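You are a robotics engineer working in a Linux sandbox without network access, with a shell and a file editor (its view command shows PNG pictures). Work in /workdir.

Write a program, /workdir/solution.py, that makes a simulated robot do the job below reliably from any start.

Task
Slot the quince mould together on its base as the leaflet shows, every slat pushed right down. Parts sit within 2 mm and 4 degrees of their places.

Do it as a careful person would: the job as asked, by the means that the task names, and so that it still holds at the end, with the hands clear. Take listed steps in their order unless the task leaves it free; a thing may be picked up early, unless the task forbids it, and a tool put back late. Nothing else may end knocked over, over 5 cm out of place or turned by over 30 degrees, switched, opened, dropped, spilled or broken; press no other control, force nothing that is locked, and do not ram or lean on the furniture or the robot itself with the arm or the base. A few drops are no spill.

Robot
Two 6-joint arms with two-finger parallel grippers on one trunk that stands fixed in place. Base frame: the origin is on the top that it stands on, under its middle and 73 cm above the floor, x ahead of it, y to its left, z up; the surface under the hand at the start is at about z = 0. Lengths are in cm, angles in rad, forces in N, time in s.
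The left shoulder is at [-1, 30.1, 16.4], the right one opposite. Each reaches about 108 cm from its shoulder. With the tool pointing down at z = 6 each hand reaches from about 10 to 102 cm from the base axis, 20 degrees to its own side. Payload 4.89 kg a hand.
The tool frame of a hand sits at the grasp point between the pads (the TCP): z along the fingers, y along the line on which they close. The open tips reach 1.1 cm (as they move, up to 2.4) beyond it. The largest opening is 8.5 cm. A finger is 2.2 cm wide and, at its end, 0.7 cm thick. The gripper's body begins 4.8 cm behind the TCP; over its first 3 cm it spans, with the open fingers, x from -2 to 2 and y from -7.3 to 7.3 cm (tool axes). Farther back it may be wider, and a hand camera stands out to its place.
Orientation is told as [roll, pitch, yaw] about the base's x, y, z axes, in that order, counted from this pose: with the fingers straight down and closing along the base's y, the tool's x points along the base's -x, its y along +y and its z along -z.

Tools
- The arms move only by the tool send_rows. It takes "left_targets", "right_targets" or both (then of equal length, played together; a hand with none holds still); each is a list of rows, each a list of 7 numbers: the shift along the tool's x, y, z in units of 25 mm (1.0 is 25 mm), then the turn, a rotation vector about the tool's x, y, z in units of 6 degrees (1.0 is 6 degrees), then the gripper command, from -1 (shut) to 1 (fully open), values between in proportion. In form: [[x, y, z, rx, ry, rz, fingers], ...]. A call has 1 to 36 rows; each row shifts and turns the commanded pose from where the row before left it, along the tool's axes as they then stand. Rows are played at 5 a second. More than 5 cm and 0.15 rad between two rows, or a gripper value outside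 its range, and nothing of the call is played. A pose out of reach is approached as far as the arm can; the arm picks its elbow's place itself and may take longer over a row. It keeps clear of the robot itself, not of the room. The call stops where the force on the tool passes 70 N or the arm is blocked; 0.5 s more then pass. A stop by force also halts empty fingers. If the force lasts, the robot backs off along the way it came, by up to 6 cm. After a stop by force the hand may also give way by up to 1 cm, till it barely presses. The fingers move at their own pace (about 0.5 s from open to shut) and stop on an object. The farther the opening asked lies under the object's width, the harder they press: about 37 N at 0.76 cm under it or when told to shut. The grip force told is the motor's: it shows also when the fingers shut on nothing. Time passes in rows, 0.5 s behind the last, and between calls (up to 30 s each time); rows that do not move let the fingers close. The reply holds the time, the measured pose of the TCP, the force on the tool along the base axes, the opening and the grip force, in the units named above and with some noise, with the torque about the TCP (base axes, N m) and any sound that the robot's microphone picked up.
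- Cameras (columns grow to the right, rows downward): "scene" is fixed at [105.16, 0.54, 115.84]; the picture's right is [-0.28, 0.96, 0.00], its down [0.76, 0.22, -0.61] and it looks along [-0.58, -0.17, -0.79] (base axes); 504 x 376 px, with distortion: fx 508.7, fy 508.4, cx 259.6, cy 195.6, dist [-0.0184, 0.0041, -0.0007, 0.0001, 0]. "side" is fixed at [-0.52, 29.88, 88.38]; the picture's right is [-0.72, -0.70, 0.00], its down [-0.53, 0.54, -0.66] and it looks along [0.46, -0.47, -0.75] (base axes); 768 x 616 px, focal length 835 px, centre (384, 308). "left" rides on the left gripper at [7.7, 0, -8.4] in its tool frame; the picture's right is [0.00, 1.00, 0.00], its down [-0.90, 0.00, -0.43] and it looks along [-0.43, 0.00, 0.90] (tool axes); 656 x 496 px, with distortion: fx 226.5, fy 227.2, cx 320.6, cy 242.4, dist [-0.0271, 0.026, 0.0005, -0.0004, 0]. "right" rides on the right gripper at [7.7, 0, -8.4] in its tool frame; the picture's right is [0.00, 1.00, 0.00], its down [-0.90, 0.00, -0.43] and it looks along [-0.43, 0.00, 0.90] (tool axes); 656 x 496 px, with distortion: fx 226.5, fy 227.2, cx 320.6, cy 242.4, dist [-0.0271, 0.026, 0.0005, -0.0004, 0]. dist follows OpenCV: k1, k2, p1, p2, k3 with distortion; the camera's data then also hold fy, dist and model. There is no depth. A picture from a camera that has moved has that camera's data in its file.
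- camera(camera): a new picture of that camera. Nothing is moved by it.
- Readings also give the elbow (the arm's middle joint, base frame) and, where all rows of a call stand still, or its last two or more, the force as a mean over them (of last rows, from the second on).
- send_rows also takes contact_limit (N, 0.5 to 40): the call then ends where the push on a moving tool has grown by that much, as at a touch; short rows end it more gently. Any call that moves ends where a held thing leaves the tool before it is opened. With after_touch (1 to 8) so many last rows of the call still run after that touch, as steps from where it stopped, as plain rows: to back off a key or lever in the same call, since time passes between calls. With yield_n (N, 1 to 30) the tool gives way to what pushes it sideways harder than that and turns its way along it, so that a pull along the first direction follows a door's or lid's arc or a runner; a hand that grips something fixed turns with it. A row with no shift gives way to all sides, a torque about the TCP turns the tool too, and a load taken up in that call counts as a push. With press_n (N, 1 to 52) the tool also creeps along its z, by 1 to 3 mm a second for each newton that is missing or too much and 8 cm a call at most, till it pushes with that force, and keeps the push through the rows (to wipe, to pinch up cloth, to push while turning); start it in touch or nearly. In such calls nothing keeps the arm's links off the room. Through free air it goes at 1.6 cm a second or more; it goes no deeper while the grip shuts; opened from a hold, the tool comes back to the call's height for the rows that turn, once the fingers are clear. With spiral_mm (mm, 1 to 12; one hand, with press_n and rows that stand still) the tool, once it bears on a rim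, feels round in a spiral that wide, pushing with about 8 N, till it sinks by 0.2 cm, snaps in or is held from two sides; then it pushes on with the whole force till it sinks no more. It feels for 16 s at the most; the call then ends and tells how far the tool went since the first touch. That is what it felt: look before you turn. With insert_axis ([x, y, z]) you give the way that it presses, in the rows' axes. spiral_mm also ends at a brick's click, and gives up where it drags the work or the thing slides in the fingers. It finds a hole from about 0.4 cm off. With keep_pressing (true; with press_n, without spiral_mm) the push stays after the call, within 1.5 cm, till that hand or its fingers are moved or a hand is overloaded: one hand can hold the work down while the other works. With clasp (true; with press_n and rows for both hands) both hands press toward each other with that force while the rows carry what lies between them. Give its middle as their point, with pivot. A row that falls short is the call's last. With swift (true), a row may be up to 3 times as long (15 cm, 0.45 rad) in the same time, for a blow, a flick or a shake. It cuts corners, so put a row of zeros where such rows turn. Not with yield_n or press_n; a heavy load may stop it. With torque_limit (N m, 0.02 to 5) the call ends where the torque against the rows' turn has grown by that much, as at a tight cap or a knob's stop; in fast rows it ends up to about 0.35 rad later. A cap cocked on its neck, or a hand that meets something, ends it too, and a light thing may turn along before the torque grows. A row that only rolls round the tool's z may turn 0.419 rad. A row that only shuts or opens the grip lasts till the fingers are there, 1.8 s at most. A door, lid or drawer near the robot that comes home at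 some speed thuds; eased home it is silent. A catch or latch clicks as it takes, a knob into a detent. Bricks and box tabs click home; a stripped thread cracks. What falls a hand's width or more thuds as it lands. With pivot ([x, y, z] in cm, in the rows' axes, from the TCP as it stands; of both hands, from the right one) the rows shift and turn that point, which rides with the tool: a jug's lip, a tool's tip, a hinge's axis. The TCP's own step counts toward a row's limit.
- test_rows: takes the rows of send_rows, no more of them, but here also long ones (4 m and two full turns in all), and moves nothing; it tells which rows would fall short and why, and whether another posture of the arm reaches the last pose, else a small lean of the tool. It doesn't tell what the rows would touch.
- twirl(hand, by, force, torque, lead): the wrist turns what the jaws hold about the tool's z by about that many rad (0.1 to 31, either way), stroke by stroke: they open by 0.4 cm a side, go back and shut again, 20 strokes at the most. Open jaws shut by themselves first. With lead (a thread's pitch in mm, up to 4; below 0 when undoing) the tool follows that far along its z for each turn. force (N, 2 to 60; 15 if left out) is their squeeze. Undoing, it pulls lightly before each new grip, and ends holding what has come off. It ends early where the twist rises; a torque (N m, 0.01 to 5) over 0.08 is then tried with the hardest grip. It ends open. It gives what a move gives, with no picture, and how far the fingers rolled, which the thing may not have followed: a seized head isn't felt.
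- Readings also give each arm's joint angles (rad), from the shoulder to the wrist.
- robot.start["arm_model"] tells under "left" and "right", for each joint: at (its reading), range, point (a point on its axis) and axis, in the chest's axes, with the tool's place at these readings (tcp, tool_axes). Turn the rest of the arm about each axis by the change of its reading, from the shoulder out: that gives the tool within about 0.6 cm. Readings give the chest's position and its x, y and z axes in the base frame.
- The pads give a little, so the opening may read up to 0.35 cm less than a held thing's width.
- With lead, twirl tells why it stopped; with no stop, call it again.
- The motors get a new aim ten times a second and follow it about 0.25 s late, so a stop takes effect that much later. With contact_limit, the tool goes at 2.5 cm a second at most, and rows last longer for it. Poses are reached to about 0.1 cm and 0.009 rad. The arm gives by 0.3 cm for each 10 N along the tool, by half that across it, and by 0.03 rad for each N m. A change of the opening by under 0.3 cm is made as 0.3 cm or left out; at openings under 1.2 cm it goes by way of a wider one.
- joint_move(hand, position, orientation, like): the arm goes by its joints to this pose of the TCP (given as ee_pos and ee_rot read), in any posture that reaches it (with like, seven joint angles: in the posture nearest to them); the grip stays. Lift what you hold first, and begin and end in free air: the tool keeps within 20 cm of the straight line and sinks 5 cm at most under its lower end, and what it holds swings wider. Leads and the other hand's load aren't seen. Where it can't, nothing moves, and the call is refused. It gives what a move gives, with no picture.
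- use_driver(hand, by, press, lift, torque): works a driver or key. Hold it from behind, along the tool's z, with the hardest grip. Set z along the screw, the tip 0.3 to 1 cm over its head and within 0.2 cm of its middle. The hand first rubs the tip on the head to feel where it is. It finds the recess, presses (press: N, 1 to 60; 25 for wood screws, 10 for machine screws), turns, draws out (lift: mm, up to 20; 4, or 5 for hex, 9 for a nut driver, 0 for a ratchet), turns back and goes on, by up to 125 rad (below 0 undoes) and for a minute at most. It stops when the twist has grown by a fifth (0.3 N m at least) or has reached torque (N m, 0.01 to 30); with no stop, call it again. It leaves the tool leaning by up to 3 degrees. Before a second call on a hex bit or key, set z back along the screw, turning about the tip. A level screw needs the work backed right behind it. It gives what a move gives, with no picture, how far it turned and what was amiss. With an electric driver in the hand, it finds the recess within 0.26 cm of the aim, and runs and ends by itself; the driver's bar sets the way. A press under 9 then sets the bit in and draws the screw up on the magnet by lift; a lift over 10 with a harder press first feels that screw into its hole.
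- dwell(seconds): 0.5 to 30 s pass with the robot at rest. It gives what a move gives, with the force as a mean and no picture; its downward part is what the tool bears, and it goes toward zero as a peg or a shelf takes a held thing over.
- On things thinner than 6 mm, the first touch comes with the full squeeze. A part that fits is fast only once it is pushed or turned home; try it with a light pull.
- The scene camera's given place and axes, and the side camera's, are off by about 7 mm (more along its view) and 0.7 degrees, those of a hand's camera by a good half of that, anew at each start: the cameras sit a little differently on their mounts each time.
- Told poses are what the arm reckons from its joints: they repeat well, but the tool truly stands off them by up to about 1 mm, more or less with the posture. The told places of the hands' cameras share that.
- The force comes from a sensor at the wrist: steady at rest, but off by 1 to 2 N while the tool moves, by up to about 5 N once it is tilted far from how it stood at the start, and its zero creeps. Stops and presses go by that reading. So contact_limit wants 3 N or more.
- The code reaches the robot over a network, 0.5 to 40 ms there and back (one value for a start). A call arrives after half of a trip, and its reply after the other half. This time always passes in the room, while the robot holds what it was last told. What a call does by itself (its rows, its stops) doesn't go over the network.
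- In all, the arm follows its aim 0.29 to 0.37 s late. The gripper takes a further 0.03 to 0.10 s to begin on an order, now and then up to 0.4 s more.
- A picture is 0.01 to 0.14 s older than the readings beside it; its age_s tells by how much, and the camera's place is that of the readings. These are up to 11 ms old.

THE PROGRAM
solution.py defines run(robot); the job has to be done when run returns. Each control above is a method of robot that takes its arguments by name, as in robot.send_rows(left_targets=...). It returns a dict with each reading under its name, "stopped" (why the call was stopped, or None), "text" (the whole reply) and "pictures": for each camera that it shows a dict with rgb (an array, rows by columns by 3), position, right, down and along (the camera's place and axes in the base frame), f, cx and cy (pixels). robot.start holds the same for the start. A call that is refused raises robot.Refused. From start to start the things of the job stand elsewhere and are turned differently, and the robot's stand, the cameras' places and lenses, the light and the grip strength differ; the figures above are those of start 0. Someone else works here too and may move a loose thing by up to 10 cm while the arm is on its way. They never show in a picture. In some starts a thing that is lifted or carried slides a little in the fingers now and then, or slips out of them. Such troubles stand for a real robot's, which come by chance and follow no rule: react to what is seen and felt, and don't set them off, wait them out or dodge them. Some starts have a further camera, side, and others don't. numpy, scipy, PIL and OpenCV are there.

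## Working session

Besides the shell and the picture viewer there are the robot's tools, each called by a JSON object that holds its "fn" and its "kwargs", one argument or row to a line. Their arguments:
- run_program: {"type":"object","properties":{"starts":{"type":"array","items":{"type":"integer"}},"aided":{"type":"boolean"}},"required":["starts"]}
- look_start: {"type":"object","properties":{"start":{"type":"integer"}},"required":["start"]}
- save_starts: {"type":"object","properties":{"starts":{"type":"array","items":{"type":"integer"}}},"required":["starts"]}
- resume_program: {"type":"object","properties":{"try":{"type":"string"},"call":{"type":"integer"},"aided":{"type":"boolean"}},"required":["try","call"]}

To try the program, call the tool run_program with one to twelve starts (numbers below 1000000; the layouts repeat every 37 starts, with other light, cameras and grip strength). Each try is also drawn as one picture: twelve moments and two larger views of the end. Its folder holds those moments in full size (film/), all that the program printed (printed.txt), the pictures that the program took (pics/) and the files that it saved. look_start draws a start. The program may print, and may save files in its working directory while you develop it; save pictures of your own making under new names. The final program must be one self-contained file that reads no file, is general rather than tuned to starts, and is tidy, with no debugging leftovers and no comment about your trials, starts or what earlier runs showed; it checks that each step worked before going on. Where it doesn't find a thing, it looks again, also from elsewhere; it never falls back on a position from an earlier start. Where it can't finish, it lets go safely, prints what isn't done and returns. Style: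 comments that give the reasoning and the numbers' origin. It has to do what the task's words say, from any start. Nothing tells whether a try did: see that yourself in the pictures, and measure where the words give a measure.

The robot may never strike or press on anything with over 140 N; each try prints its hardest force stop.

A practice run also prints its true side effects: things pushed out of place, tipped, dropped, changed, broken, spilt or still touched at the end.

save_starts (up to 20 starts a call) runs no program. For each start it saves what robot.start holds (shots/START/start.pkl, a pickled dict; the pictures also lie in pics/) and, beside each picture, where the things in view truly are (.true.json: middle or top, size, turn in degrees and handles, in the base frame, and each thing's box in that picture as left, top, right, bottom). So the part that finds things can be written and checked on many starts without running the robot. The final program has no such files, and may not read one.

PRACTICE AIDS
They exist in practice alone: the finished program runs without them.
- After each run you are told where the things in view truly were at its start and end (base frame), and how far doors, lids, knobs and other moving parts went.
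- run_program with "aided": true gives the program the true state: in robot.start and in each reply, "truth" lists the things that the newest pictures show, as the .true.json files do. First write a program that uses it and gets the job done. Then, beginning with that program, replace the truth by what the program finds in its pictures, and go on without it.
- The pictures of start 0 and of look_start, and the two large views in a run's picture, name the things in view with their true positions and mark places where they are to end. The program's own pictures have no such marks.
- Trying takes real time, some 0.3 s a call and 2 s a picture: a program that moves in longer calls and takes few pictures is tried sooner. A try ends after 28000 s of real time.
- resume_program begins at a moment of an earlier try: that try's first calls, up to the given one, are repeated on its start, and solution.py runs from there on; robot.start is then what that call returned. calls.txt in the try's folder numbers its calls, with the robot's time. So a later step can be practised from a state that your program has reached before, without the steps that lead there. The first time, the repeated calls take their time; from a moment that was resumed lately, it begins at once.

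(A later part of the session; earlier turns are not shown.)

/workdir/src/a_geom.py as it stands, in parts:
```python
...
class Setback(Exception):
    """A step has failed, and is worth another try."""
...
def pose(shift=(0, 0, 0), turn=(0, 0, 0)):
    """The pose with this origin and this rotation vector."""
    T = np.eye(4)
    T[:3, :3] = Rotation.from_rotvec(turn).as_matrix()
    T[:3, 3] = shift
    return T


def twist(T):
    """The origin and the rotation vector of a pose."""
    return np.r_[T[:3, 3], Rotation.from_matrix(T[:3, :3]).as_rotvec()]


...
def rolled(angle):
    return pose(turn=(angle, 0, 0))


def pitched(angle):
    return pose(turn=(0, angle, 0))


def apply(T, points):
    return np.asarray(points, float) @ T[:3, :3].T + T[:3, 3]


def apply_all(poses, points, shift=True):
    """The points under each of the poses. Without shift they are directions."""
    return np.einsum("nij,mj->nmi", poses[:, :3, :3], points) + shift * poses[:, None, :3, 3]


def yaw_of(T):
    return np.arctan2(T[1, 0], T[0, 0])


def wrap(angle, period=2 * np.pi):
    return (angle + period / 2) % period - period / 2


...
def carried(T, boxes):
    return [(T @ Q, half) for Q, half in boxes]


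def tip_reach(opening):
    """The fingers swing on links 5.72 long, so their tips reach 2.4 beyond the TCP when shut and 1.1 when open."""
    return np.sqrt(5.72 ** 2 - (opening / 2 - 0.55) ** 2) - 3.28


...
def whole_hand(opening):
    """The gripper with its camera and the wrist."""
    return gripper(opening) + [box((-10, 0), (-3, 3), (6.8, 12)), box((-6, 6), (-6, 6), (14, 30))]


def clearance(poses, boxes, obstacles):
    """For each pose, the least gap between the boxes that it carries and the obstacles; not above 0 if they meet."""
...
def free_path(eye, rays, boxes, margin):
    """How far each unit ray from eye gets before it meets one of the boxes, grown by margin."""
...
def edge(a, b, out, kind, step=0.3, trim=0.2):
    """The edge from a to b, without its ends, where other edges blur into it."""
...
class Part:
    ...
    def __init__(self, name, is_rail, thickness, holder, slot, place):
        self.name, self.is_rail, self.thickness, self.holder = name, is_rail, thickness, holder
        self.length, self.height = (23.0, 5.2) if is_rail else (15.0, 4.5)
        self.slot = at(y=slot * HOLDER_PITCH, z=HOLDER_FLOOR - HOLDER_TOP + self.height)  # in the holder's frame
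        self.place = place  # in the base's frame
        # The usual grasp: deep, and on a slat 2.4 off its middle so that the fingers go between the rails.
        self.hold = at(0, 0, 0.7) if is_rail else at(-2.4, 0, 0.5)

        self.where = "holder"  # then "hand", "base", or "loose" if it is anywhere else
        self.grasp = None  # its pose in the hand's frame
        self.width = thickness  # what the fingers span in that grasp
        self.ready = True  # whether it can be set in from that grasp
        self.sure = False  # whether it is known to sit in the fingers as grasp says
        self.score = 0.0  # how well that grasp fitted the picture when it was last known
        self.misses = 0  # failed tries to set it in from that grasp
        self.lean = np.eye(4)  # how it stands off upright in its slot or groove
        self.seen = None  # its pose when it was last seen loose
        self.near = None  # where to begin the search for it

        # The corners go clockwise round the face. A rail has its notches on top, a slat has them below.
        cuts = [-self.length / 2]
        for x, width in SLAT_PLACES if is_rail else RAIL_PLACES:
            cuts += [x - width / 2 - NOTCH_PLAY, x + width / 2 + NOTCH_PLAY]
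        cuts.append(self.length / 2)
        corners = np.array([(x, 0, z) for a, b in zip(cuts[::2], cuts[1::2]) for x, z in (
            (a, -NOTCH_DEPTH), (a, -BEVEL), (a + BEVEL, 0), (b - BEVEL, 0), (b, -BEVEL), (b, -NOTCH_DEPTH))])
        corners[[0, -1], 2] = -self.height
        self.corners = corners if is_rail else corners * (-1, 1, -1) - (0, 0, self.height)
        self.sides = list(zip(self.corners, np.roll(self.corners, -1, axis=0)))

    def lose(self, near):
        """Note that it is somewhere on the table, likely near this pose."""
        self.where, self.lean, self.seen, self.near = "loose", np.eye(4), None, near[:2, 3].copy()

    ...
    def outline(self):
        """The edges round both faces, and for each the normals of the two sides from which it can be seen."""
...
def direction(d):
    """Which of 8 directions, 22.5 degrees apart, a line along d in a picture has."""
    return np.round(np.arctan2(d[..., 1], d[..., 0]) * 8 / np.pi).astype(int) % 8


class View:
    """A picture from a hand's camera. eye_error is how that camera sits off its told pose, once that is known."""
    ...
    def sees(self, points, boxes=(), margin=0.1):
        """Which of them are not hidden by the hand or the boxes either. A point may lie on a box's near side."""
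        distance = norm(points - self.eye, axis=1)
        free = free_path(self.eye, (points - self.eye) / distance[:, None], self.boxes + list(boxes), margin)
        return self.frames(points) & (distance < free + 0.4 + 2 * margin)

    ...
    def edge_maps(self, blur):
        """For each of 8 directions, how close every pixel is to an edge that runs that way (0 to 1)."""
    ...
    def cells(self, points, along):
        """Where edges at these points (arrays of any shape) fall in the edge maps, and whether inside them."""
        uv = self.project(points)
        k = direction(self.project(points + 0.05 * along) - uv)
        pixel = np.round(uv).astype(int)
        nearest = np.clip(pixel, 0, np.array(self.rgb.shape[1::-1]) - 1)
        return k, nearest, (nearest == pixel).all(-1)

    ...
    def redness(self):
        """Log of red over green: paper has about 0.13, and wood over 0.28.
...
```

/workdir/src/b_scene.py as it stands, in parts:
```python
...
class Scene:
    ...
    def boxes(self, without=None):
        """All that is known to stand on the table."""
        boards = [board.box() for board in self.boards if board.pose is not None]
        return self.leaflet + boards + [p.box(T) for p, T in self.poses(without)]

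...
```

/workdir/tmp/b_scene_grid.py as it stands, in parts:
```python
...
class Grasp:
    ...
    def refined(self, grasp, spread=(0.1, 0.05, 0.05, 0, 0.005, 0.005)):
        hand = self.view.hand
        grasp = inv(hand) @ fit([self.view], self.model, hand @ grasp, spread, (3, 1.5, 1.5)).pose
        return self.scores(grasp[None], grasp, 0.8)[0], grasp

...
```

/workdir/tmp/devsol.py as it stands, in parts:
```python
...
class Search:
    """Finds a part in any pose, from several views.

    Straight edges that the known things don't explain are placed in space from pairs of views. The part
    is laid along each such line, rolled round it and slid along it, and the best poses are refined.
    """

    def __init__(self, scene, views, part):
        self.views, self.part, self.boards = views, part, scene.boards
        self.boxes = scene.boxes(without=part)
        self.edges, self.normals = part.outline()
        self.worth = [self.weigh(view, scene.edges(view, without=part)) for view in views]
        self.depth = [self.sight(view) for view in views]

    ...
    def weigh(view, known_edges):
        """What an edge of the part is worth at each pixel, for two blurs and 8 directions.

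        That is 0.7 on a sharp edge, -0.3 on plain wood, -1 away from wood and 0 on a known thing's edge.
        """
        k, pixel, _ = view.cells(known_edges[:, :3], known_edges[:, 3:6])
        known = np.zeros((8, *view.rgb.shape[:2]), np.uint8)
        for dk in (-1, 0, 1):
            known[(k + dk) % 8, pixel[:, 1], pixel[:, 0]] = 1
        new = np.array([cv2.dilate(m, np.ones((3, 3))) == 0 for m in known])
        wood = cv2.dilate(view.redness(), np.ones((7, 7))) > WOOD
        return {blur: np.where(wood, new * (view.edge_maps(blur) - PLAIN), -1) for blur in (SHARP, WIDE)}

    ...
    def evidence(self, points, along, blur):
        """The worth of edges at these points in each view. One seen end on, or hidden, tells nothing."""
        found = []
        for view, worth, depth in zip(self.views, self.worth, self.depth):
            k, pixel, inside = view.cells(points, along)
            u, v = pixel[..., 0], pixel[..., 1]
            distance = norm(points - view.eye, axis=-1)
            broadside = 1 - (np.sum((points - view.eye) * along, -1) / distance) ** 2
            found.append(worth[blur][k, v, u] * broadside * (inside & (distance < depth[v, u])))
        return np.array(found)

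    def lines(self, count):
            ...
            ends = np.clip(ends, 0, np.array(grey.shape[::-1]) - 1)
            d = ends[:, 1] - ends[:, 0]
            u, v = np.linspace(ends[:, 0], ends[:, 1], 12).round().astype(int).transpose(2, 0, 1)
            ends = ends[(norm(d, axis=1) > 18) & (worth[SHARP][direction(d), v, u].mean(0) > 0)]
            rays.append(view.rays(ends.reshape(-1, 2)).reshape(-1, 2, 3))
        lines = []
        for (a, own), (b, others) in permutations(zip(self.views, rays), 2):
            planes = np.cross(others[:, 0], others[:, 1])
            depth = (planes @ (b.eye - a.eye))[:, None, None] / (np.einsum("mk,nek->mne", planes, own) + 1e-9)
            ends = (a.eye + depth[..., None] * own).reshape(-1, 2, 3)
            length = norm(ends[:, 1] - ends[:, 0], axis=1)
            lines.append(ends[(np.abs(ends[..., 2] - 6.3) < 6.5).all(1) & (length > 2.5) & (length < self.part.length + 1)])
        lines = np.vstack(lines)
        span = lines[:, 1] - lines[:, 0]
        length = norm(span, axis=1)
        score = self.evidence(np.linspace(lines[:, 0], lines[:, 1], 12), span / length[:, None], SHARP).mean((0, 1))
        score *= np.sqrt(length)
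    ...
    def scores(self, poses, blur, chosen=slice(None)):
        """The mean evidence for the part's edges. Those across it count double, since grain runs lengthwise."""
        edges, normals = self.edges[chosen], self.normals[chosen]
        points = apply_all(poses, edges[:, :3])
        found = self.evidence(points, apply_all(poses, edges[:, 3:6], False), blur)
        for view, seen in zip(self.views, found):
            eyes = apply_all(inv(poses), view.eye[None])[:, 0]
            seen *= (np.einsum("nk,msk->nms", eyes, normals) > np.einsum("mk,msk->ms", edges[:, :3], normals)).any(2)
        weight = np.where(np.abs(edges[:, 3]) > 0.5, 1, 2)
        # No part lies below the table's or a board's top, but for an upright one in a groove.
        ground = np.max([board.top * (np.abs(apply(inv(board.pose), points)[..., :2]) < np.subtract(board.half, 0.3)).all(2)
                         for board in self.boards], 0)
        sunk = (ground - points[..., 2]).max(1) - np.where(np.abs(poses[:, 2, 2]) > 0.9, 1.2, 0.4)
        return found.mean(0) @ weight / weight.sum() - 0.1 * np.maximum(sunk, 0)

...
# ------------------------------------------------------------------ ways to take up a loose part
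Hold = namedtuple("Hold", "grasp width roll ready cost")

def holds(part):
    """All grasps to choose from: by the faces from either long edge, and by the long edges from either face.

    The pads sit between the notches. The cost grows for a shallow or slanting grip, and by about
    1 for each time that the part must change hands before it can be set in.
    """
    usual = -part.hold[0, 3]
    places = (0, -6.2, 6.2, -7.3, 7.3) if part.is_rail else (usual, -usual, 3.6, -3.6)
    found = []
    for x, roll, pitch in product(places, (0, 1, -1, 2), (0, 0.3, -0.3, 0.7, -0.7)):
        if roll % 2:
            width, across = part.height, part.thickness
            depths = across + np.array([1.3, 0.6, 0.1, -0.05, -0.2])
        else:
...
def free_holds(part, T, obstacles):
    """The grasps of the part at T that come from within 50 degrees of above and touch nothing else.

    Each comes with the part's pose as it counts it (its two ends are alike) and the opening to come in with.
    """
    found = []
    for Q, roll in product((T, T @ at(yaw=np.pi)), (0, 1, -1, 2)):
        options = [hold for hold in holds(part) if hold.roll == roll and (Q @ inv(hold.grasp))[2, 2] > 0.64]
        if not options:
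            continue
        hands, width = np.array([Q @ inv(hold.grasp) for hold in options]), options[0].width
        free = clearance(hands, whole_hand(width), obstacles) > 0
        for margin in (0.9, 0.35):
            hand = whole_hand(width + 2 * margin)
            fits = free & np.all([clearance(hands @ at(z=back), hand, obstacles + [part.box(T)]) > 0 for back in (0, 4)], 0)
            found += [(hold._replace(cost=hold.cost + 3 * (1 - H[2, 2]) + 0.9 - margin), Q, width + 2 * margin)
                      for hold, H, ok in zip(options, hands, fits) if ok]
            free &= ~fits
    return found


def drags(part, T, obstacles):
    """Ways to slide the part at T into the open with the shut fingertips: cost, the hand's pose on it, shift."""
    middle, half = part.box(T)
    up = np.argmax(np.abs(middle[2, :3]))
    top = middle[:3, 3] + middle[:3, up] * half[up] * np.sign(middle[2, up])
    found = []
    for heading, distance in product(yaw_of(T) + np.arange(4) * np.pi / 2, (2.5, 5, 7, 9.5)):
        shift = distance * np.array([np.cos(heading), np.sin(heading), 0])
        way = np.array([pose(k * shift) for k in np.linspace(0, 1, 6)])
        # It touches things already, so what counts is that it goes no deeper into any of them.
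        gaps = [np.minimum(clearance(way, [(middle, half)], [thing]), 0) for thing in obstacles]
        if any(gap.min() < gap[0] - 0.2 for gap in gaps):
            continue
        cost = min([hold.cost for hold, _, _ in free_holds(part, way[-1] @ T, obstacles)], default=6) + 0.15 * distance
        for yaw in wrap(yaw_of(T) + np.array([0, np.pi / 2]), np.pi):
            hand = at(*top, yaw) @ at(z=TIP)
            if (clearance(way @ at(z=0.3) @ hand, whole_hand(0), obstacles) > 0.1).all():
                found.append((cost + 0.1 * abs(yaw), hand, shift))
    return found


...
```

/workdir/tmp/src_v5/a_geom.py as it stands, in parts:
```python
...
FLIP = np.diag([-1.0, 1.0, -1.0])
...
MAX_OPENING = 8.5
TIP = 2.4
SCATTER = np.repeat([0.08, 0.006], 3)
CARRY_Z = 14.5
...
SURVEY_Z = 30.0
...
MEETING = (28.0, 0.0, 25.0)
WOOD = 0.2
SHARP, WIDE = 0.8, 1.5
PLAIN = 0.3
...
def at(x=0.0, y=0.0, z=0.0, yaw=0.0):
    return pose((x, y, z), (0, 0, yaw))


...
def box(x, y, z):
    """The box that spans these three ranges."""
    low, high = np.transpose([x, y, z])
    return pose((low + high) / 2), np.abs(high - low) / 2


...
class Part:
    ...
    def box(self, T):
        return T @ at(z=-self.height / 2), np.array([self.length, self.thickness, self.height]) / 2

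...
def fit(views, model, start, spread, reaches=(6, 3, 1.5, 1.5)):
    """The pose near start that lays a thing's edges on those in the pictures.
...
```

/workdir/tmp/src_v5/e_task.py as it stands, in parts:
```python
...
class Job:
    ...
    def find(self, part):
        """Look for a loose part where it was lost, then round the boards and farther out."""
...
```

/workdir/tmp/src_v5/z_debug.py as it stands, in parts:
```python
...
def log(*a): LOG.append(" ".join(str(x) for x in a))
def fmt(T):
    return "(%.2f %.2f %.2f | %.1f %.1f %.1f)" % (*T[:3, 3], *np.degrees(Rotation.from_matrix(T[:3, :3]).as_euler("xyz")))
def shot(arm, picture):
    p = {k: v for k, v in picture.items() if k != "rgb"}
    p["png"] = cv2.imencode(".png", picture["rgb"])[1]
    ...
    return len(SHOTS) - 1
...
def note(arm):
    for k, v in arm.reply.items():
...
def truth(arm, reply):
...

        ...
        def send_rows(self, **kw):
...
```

```bash
cd /workdir && cat > src/c_find.py <<'E'


# ------------------------------------------------------------------ finding a part that has fallen
class Search:
    """Finds a part in any pose, from several views.

    Straight edges that the known things don't explain are placed in space from pairs of views. The part
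    is laid along each such line, rolled round it and slid along it, and the best poses are refined.
    """

    def __init__(self, scene, views, part):
        self.views, self.part, self.boards = views, part, scene.boards
        self.boxes = scene.boxes(without=part)
        self.edges, self.normals = part.outline()
        self.worth = [self.weigh(view, scene.edges(view, without=part)) for view in views]
        self.depth = [self.sight(view) for view in views]

    @staticmethod
    def weigh(view, known_edges):
        """What an edge of the part is worth at each pixel, for two blurs and 8 directions.

        That is 0.7 on a sharp edge, -0.3 on smooth wood, -1 away from wood and 0 on a known thing's edge.
        """
        k, pixel, _ = view.cells(known_edges[:, :3], known_edges[:, 3:6])
        known = np.zeros((8, *view.rgb.shape[:2]), np.uint8)
        for dk in (-1, 0, 1):
            known[(k + dk) % 8, pixel[:, 1], pixel[:, 0]] = 1
        new = np.array([cv2.dilate(m, np.ones((3, 3))) == 0 for m in known])
        wood = cv2.dilate(view.redness(), np.ones((7, 7))) > WOOD
        return {blur: np.where(wood, new * (view.edge_maps(blur) - PLAIN), -1) for blur in (SHARP, WIDE)}

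    def sight(self, view):
        """How far each pixel sees before it meets the hand or a known thing. Every second pixel will do."""
        v, u = np.indices(view.rgb.shape[:2])
        pixels = np.stack([u, v], -1)[::2, ::2]
        rays = view.rays(pixels.reshape(-1, 2) + 0.5)
        depth = np.minimum(free_path(view.eye, rays, self.boxes, 0), free_path(view.eye, rays, view.boxes, 0.3))
        return depth.reshape(pixels.shape[:2])[v // 2, u // 2] + 0.4

    def evidence(self, points, along, blur):
        """The worth of edges at these points in each view. One seen end on, or hidden, tells nothing."""
        found = []
        for view, worth, depth in zip(self.views, self.worth, self.depth):
            k, pixel, inside = view.cells(points, along)
            u, v = pixel[..., 0], pixel[..., 1]
            distance = norm(points - view.eye, axis=-1)
            broadside = 1 - (np.sum((points - view.eye) * along, -1) / distance) ** 2
            found.append(worth[blur][k, v, u] * broadside * (inside & (distance < depth[v, u])))
        return np.array(found)

    @staticmethod
    def segments(view, worth):
        """The rays to both ends of each new straight edge of 2 cm (18 px) or more in a view."""
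        grey = (70 * np.log1p(view.rgb[..., 1] / 8)).astype(np.uint8)  # so that edges in the shade count too
        ends = cv2.createLineSegmentDetector(cv2.LSD_REFINE_STD, 0.8, 0.6, 1.0).detect(grey)[0].reshape(-1, 2, 2)
        ends = np.clip(ends, 0, np.array(grey.shape[::-1]) - 1)
        d = ends[:, 1] - ends[:, 0]
        u, v = np.linspace(ends[:, 0], ends[:, 1], 12).round().astype(int).transpose(2, 0, 1)
        ends = ends[(norm(d, axis=1) > 18) & (worth[SHARP][direction(d), v, u].mean(0) > 0)]
        return view.rays(ends.reshape(-1, 2)).reshape(-1, 2, 3)

    def lines(self, count):
        """The end points of the likeliest new straight edges in space, from the table up to 13 cm above it."""
        rays = [self.segments(view, worth) for view, worth in zip(self.views, self.worth)]
        lines = []
        for (a, own), (b, others) in permutations(zip(self.views, rays), 2):
            planes = np.cross(others[:, 0], others[:, 1])
            depth = (planes @ (b.eye - a.eye))[:, None, None] / (np.einsum("mk,nek->mne", planes, own) + 1e-9)
            ends = (a.eye + depth[..., None] * own).reshape(-1, 2, 3)
            length = norm(ends[:, 1] - ends[:, 0], axis=1)
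            low = ((ends[..., 2] > -0.2) & (ends[..., 2] < 12.8)).all(1)
            lines.append(ends[low & (length > 2.5) & (length < self.part.length + 1)])
        lines = np.vstack(lines)
        span = lines[:, 1] - lines[:, 0]
        length = norm(span, axis=1)
        score = self.evidence(np.linspace(lines[:, 0], lines[:, 1], 12), span / length[:, None], SHARP).mean((0, 1))
        score *= np.sqrt(length)
        best = []
        while len(best) < count and score.max(initial=0) > 0:
            k = score.argmax()
            best.append(lines[k])
            same = norm(np.cross(lines - lines[k, 0], span[k] / length[k]), axis=2) < 0.25
            score[same.all(1)] = 0
        return best

    def scores(self, poses, blur, chosen=slice(None)):
        """The mean evidence for the part's edges. Those across it count double, since grain runs lengthwise."""
        edges, normals = self.edges[chosen], self.normals[chosen]
        points = apply_all(poses, edges[:, :3])
        found = self.evidence(points, apply_all(poses, edges[:, 3:6], False), blur)
        for view, seen in zip(self.views, found):
            eyes = apply_all(inv(poses), view.eye[None])[:, 0]
            seen *= (np.einsum("nk,msk->nms", eyes, normals) > np.einsum("mk,msk->ms", edges[:, :3], normals)).any(2)
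        weight = np.where(np.abs(edges[:, 3]) > 0.5, 1, 2)
        # No part lies below the table's or a board's top, but for an upright one in a slot that is 1.0 deep.
        over = [(np.abs(apply(inv(b.pose), points)[..., :2]) < np.subtract(b.half, 0.3)).all(2) for b in self.boards]
        ground = np.max([board.top * inside for board, inside in zip(self.boards, over)], 0)
        sunk = (ground - points[..., 2]).max(1) - np.where(np.abs(poses[:, 2, 2]) > 0.9, 1.2, 0.4)
        return found.mean(0) @ weight / weight.sum() - 0.1 * np.maximum(sunk, 0)

    def along_line(self, line):
        """Likely poses in which one of the part's four long edges lies on the line. Steps are about 3 px."""
        part, length = self.part, norm(line[1] - line[0])
        frame = pose(line.mean(0), Rotation.align_vectors([line[1] - line[0]], [(1, 0, 0)])[0].as_rotvec())
        rolls = np.array([rolled(a) for a in np.arange(0, 2 * np.pi, 0.07)])
        corners = [at(0, s * part.thickness / 2, z) for s in (-1, 1) for z in (0, part.height)]
        poses = np.vstack([frame @ rolls @ corner for corner in corners])
        beside = (np.abs(self.edges[:, 3]) > 0.5) & (np.abs(self.edges[:, 0]) < length / 2)
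        rough = self.scores(poses, SHARP, np.flatnonzero(beside)[::3 if length > 8 else 1])
        room = (part.length - length + 3) / 2
        slides = np.array([at(s) for s in np.arange(-room, room, 0.3)])
        found = []
        for _ in range(round(2 * length)):
            k = rough.argmax()
            rough[max(k - 1, 0):k + 2] = -np.inf
            slid = poses[k] @ slides
            found.append(slid[self.scores(slid, WIDE, slice(0, None, 3)).argmax()])
        return found

    def model(self, view, T):
        eye = apply(inv(T), view.eye)
        edges = self.edges[(np.einsum("mk,msk->ms", eye - self.edges[:, :3], self.normals) > 0).any(1)]
        return edges[view.sees(apply(T, edges[:, :3]), self.boxes, margin=0)]

    def best(self, guesses):
        """The part's likeliest pose and its score. The guesses and the 20 best unlike poses are refined."""
        poses = np.array([*guesses, *(T for line in self.lines(100) for T in self.along_line(line))])
        rough = self.scores(poses, WIDE)
        marks = apply_all(poses, np.array([(0, 0, 0), (0, 0, -self.part.height)]))
        starts = list(guesses)
        for _ in range(20):
            k = rough.argmax()
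            starts.append(poses[k])
            rough[(norm(marks - marks[k], axis=2) < 0.3).all(1)] = -np.inf
        spread = [0.5, 0.5, 0.5, 0.2, 0.1, 0.1]
        poses = np.array([fit(self.views, self.model, T, spread, (4, 2.5, 1.5)).pose for T in starts])
        scores = self.scores(poses, SHARP)
        self.all = poses, scores  # DBG
        return poses[scores.argmax()], scores.max()


# ------------------------------------------------------------------ ways to take up a loose part
# A grasp is the part's pose in the hand's frame. Roll counts quarter turns round the part, from its top edge.
# Ready means that the part can be set in from that grasp.
Hold = namedtuple("Hold", "grasp width roll ready cost")


def holds(part):
    """All grasps to choose from: by the faces from either long edge, and by the long edges from either face.

    The pads sit between the notches. The cost grows for a shallow or slanting grip, and by about
    1 for each time that the part must change hands before it can be set in.
    """
    usual = -part.hold[0, 3]
    places = (0, -6.2, 6.2, -7.3, 7.3) if part.is_rail else (usual, -usual, 3.6, -3.6)
    found = []
    for x, roll, pitch in product(places, (0, 1, -1, 2), (0, 0.3, -0.3, 0.7, -0.7)):
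        if roll % 2:  # The tips go past the part if there is room, or stop just short of what it lies on.
            width, across = part.height, part.thickness
            depths = across + np.array([1.3, 0.6, 0.1, -0.05, -0.2])
        else:
            width, across = part.thickness, part.height
            depths = part.hold[2, 3] + TIP - np.array([0, 0.7, 1.4])
        ready = roll == 0 and abs(x) == usual and abs(pitch) < 0.5
        if x * pitch < 0 and not ready:
            continue  # It would lean into the other hand's way.
        if ready:
            cost = 0.4 * (x != usual)
        else:
            cost = 1 if roll % 2 and x != 0 else 2.5
            cost += 0.4 * (not part.is_rail and x > 0) + 0.03 * abs(x)
        for depth in depths:
            hand = at(x, 0, -part.height / 2) @ rolled(roll * np.pi / 2) @ at(z=across / 2 - depth)
            hand = hand @ pitched(pitch) @ at(z=tip_reach(width))
            found.append(Hold(inv(hand), width, roll, ready, cost + 1.5 * abs(pitch) + 0.4 * (depths[0] - depth)))
    return found


def free_holds(part, T, obstacles):
    """The grasps of the part at T that come from within 50 degrees of above and touch nothing else.

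    Each comes with the part's pose as it counts it (its two ends are alike) and the opening to come in with:
    0.9 to spare on each side if there is room for that, else 0.35, which is still more than the aim's error.
    """
    found = []
    for Q, roll in product((T, T @ at(yaw=np.pi)), (0, 1, -1, 2)):
        options = [hold for hold in holds(part) if hold.roll == roll and (Q @ inv(hold.grasp))[2, 2] > 0.64]
        if not options:
            continue
        hands, width = np.array([Q @ inv(hold.grasp) for hold in options]), options[0].width
        free = clearance(hands, whole_hand(width), obstacles) > 0
        for margin in (0.9, 0.35):
            opening = width + 2 * margin
            gaps = [clearance(hands @ at(z=back), whole_hand(opening), obstacles + [part.box(T)]) for back in (0, 4)]
            fits = free & (np.min(gaps, 0) > 0)
            found += [(hold._replace(cost=hold.cost + 3 * (1 - hand[2, 2]) + 0.9 - margin), Q, opening)
                      for hold, hand, ok in zip(options, hands, fits) if ok]
            free &= ~fits
    return found


def drags(part, T, obstacles):
    """Ways to slide the part at T into the open with the shut fingertips: cost, the hand's pose on it, shift."""
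    middle, half = part.box(T)
    up = np.argmax(np.abs(middle[2, :3]))
    top = middle[:3, 3] + middle[:3, up] * half[up] * np.sign(middle[2, up])
    found = []
    for heading, distance in product(yaw_of(T) + np.arange(4) * np.pi / 2, (2.5, 5, 7, 9.5)):
        shift = distance * np.array([np.cos(heading), np.sin(heading), 0])
        way = np.array([pose(k * shift) for k in np.linspace(0, 1, 6)])
        # It touches things already, so what counts is that it goes no deeper into any of them.
        gaps = [np.minimum(clearance(way, [(middle, half)], [thing]), 0) for thing in obstacles]
        if any(gap.min() < gap[0] - 0.2 for gap in gaps):
            continue
        after = [hold.cost for hold, _, _ in free_holds(part, way[-1] @ T, obstacles)]
        cost = min(after, default=6) + 0.15 * distance
        for yaw in wrap(yaw_of(T) + np.array([0, np.pi / 2]), np.pi):
            hand = at(*top, yaw) @ at(z=TIP)
            if (clearance(way @ at(z=0.3) @ hand, whole_hand(0), obstacles) > 0.1).all():
                found.append((cost + 0.1 * abs(yaw), hand, shift))
    return found


def meetings(part, giver_sign):
    """Ways to pass the held part on: cost, its pose, and the taker's hold with the part's pose as that counts it.

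    The hands meet in a V, each leaning to its own arm's side, one on the part's faces and one on its edges.
    """
    found = []
    for hold, ends, swing in product(holds(part), (np.eye(4), at(yaw=np.pi)), (0, 0.3, -0.3)):
        giver, taker = inv(part.grasp), ends @ inv(hold.grasp)
        if hold.width == part.width or abs(taker[0, 2]) > 0.5:
            continue
        up, left = giver[:3, 2] + taker[:3, 2], giver_sign * (giver[:3, 2] - taker[:3, 2])
        T = np.eye(4)
        T[:3, :3] = [axis / norm(axis) for axis in (np.cross(left, up), left, up)]
        T = at(*MEETING, swing) @ T @ at(z=part.height / 2)
        turned = sum(abs(yaw_of(T @ hand)) for hand in (giver, taker))
        found.append((hold.cost + 0.2 * turned, T, hold, T @ ends))
    # The taker comes in opened by 3 and the giver leaves opened by 2.
    hand = carried(inv(part.grasp), whole_hand(part.width + 2))
    takers = np.array([inv(T) @ Q @ inv(hold.grasp) for _, T, hold, Q in found])
    free = clearance(takers, whole_hand(found[0][2].width + 3), hand) > 0.5
    return [way for way, ok in zip(found, free) if ok]
E
cat > src/d_arm.py <<'E'


# ------------------------------------------------------------------ the arms
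class Arm:
    """One arm. Rows add to the commanded pose, so that pose is tracked here as aim."""

    def __init__(self, robot, side):
        self.robot, self.side = robot, side
        self.sign = 1 if side == "left" else -1
        self.reply = robot.start
        self.opening = MAX_OPENING
        self.bias = np.zeros(3)  # from the TCP as the readings tell it to the TCP as the pictures tell it
        self.eye_error = None
        self.aim = self.measured()
        self.held = None
        x, y = robot.start["arm_model"][side]["point"][0][:2]
        self.foot = box((x - 8, x + 8), (y - 8, y + 8), (0, 24))  # the arm's stand and shoulder
        # Stretched out sideways, the upper arm stands upright and out of the other hand's way.
        # The way there leads round the leaflet, through the gate.
        self.rest = at(52, 52 * self.sign, SURVEY_Z)
        self.gate = at(32, 46 * self.sign, SURVEY_Z)

    @property
    def parked(self):
        return norm(self.aim[:3, 3] - self.rest[:3, 3]) < 2

    def read(self, name):
        return np.array(self.reply[f"{self.side}_{name}"], float)

    def measured(self):
        T = np.eye(4)
        T[:3, :3] = Rotation.from_euler("xyz", self.read("ee_rot")).as_matrix()
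        T[:3, 3] = self.read("ee_pos") + self.bias
        return T

    def rows(self, goals, step, turn):
        """Rows of at most that step and turn through the goals, in the robot's units of 2.5 cm and 6 degrees."""
        rows = []
        for start, goal in zip([self.aim, *goals], goals):
            shift, spin = goal[:3, 3] - start[:3, 3], twist(inv(start) @ goal)[3:]
            n = max(1, int(np.ceil(max(norm(shift) / step, norm(spin) / turn))))
            for k in range(n):
                R = start[:3, :3] @ Rotation.from_rotvec(spin * k / n).as_matrix()
                rows.append([*FLIP @ R.T @ shift / n / 2.5, *FLIP @ spin / n / np.radians(6)])
        return rows

    def targets(self, rows):
        return {f"{self.side}_targets": [[*map(float, row), 2 * self.opening / MAX_OPENING - 1] for row in rows]}

    def reaches(self, goals):
        """Whether the arm can go through the goals. Nothing moves."""
        try:
            text = self.robot.test_rows(**self.targets(self.rows(goals, 10, 0.4)))["text"]
        except self.robot.Refused:
            return False
        if "short" in text: log("  no reach", self.side, fmt(goals[-1]), text[text.find("(row"):][:70])  # DBG
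        return "short" not in text

    def move(self, *goals, opening=None, step=4.0, rest=0, **limits):
        """Go through the goals in straight lines, then stand for rest rows. False if it didn't get there.

        A row may be 5 cm and 0.15 rad at the most, and a call may have 36 of them.
        """
        if opening is not None:
            self.opening = min(opening, MAX_OPENING)
        rows = self.rows(goals, step, 0.13) + [np.zeros(6)] * rest
        self.aim = goals[-1].copy() if goals else self.aim
        for k in range(0, len(rows), 36):
            self.reply = self.robot.send_rows(**self.targets(rows[k:k + 36]), **limits)
            note(self)  # DBG
            if self.reply["stopped"] or "out of reach" in self.reply["text"]:
                self.aim = self.measured()
                self.check_hold()
                return False
        self.check_hold()
        return True

    def check_hold(self):
        """Shut fingers read zero; on the thinnest part they read 0.6, less up to 0.35 that the pads give."""
        if self.held is not None and self.read("grip_width") < 0.25:
            part, self.held = self.held, None
            part.lose(self.aim)
            raise Setback(f"the {part.name} slipped out of the fingers")

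    def go(self, *goals, **how):
        """A move that is not meant to touch anything."""
        if not self.move(*goals, **how):
            raise Setback(f"the {self.side} arm was held up")

    def route(self, goal, z):
        """Up to height z, across, and down to the goal. The wrist can't turn through the far side."""
        def over(T):
            return at(z=max(0.0, z - T[2, 3])) @ T

        start = self.gate if self.parked else over(self.aim)
        stops = [start, over(goal), goal]
        if abs(yaw_of(goal) - yaw_of(start)) > 3:
            stops.insert(1, at(*(start[:3, 3] + stops[1][:3, 3]) / 2, (yaw_of(goal) + yaw_of(start)) / 2))
        return [T for T, before in zip(stops, [self.aim, *stops]) if T is goal or not np.allclose(T, before)]

    def travel(self, goal, z=CARRY_Z, **how):
        """Go by that route. A last row at rest lets the arm settle for a picture."""
        self.go(*self.route(goal, z), rest=1, **how)

    def park(self):
        if not self.parked:
            self.go(*self.route(self.gate, CARRY_Z + 6), self.rest)

    def set_fingers(self, opening):
        """The opening that the fingers come to. They take about three rows."""
        self.move(opening=opening, rest=3)
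        return float(self.read("grip_width"))

    def force(self):
        """The force on the hand as a mean at rest, where it is good to 0.5 N."""
        self.move(rest=3)
        return self.read("wrist_force")

    def bear_down(self, force, depth):
        """Sink in steps of 1.5 mm, each worth 5 N at most, till the hand pushes that hard. False if it never does."""
        free = self.force()[2]
        for _ in range(int(depth / 0.15)):
            self.go(at(z=-0.15) @ self.aim, rest=3)
            if self.read("wrist_force")[2] - free > force:
                return True
        return False

    def look(self, free=True):
        """A picture from the hand's camera; free tells that the hand presses on nothing.

        The picture's told pose is finer than the tool's. So it also trims the aim, which drifts over long
        moves: wholly where it is off by more than the arm's scatter, and by a quarter within that.
        """
        reply = self.robot.camera(camera=self.side)
        truth(self, reply)  # DBG
        view = View(reply["pictures"][self.side], self.eye_error, float(self.read("grip_width")))
        view.no = shot(self, reply["pictures"][self.side])  # DBG
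        self.bias += 0.5 * (view.hand[:3, 3] - self.measured()[:3, 3])
        if free:
            error = twist(inv(self.aim) @ view.hand)
            error -= 0.75 * np.clip(error, -SCATTER, SCATTER)
            self.aim = self.aim @ pose(error[:3], error[3:])
        return view
E
grep -n "turn=\|\.rise(\|top_model\|levelled(" src/e_task.py
```

```text
74:        self.base.pose = levelled(self.base.pose @ at(*found.x[6:]), BASE_TOP)
152:        level = levelled(view.hand @ part.grasp, flat[2, 3])
518:                goal = facing(levelled(part.seen, TIP)) @ at(-part.grasp[0, 3])
531:            arm.rise(38, opening=0)
```

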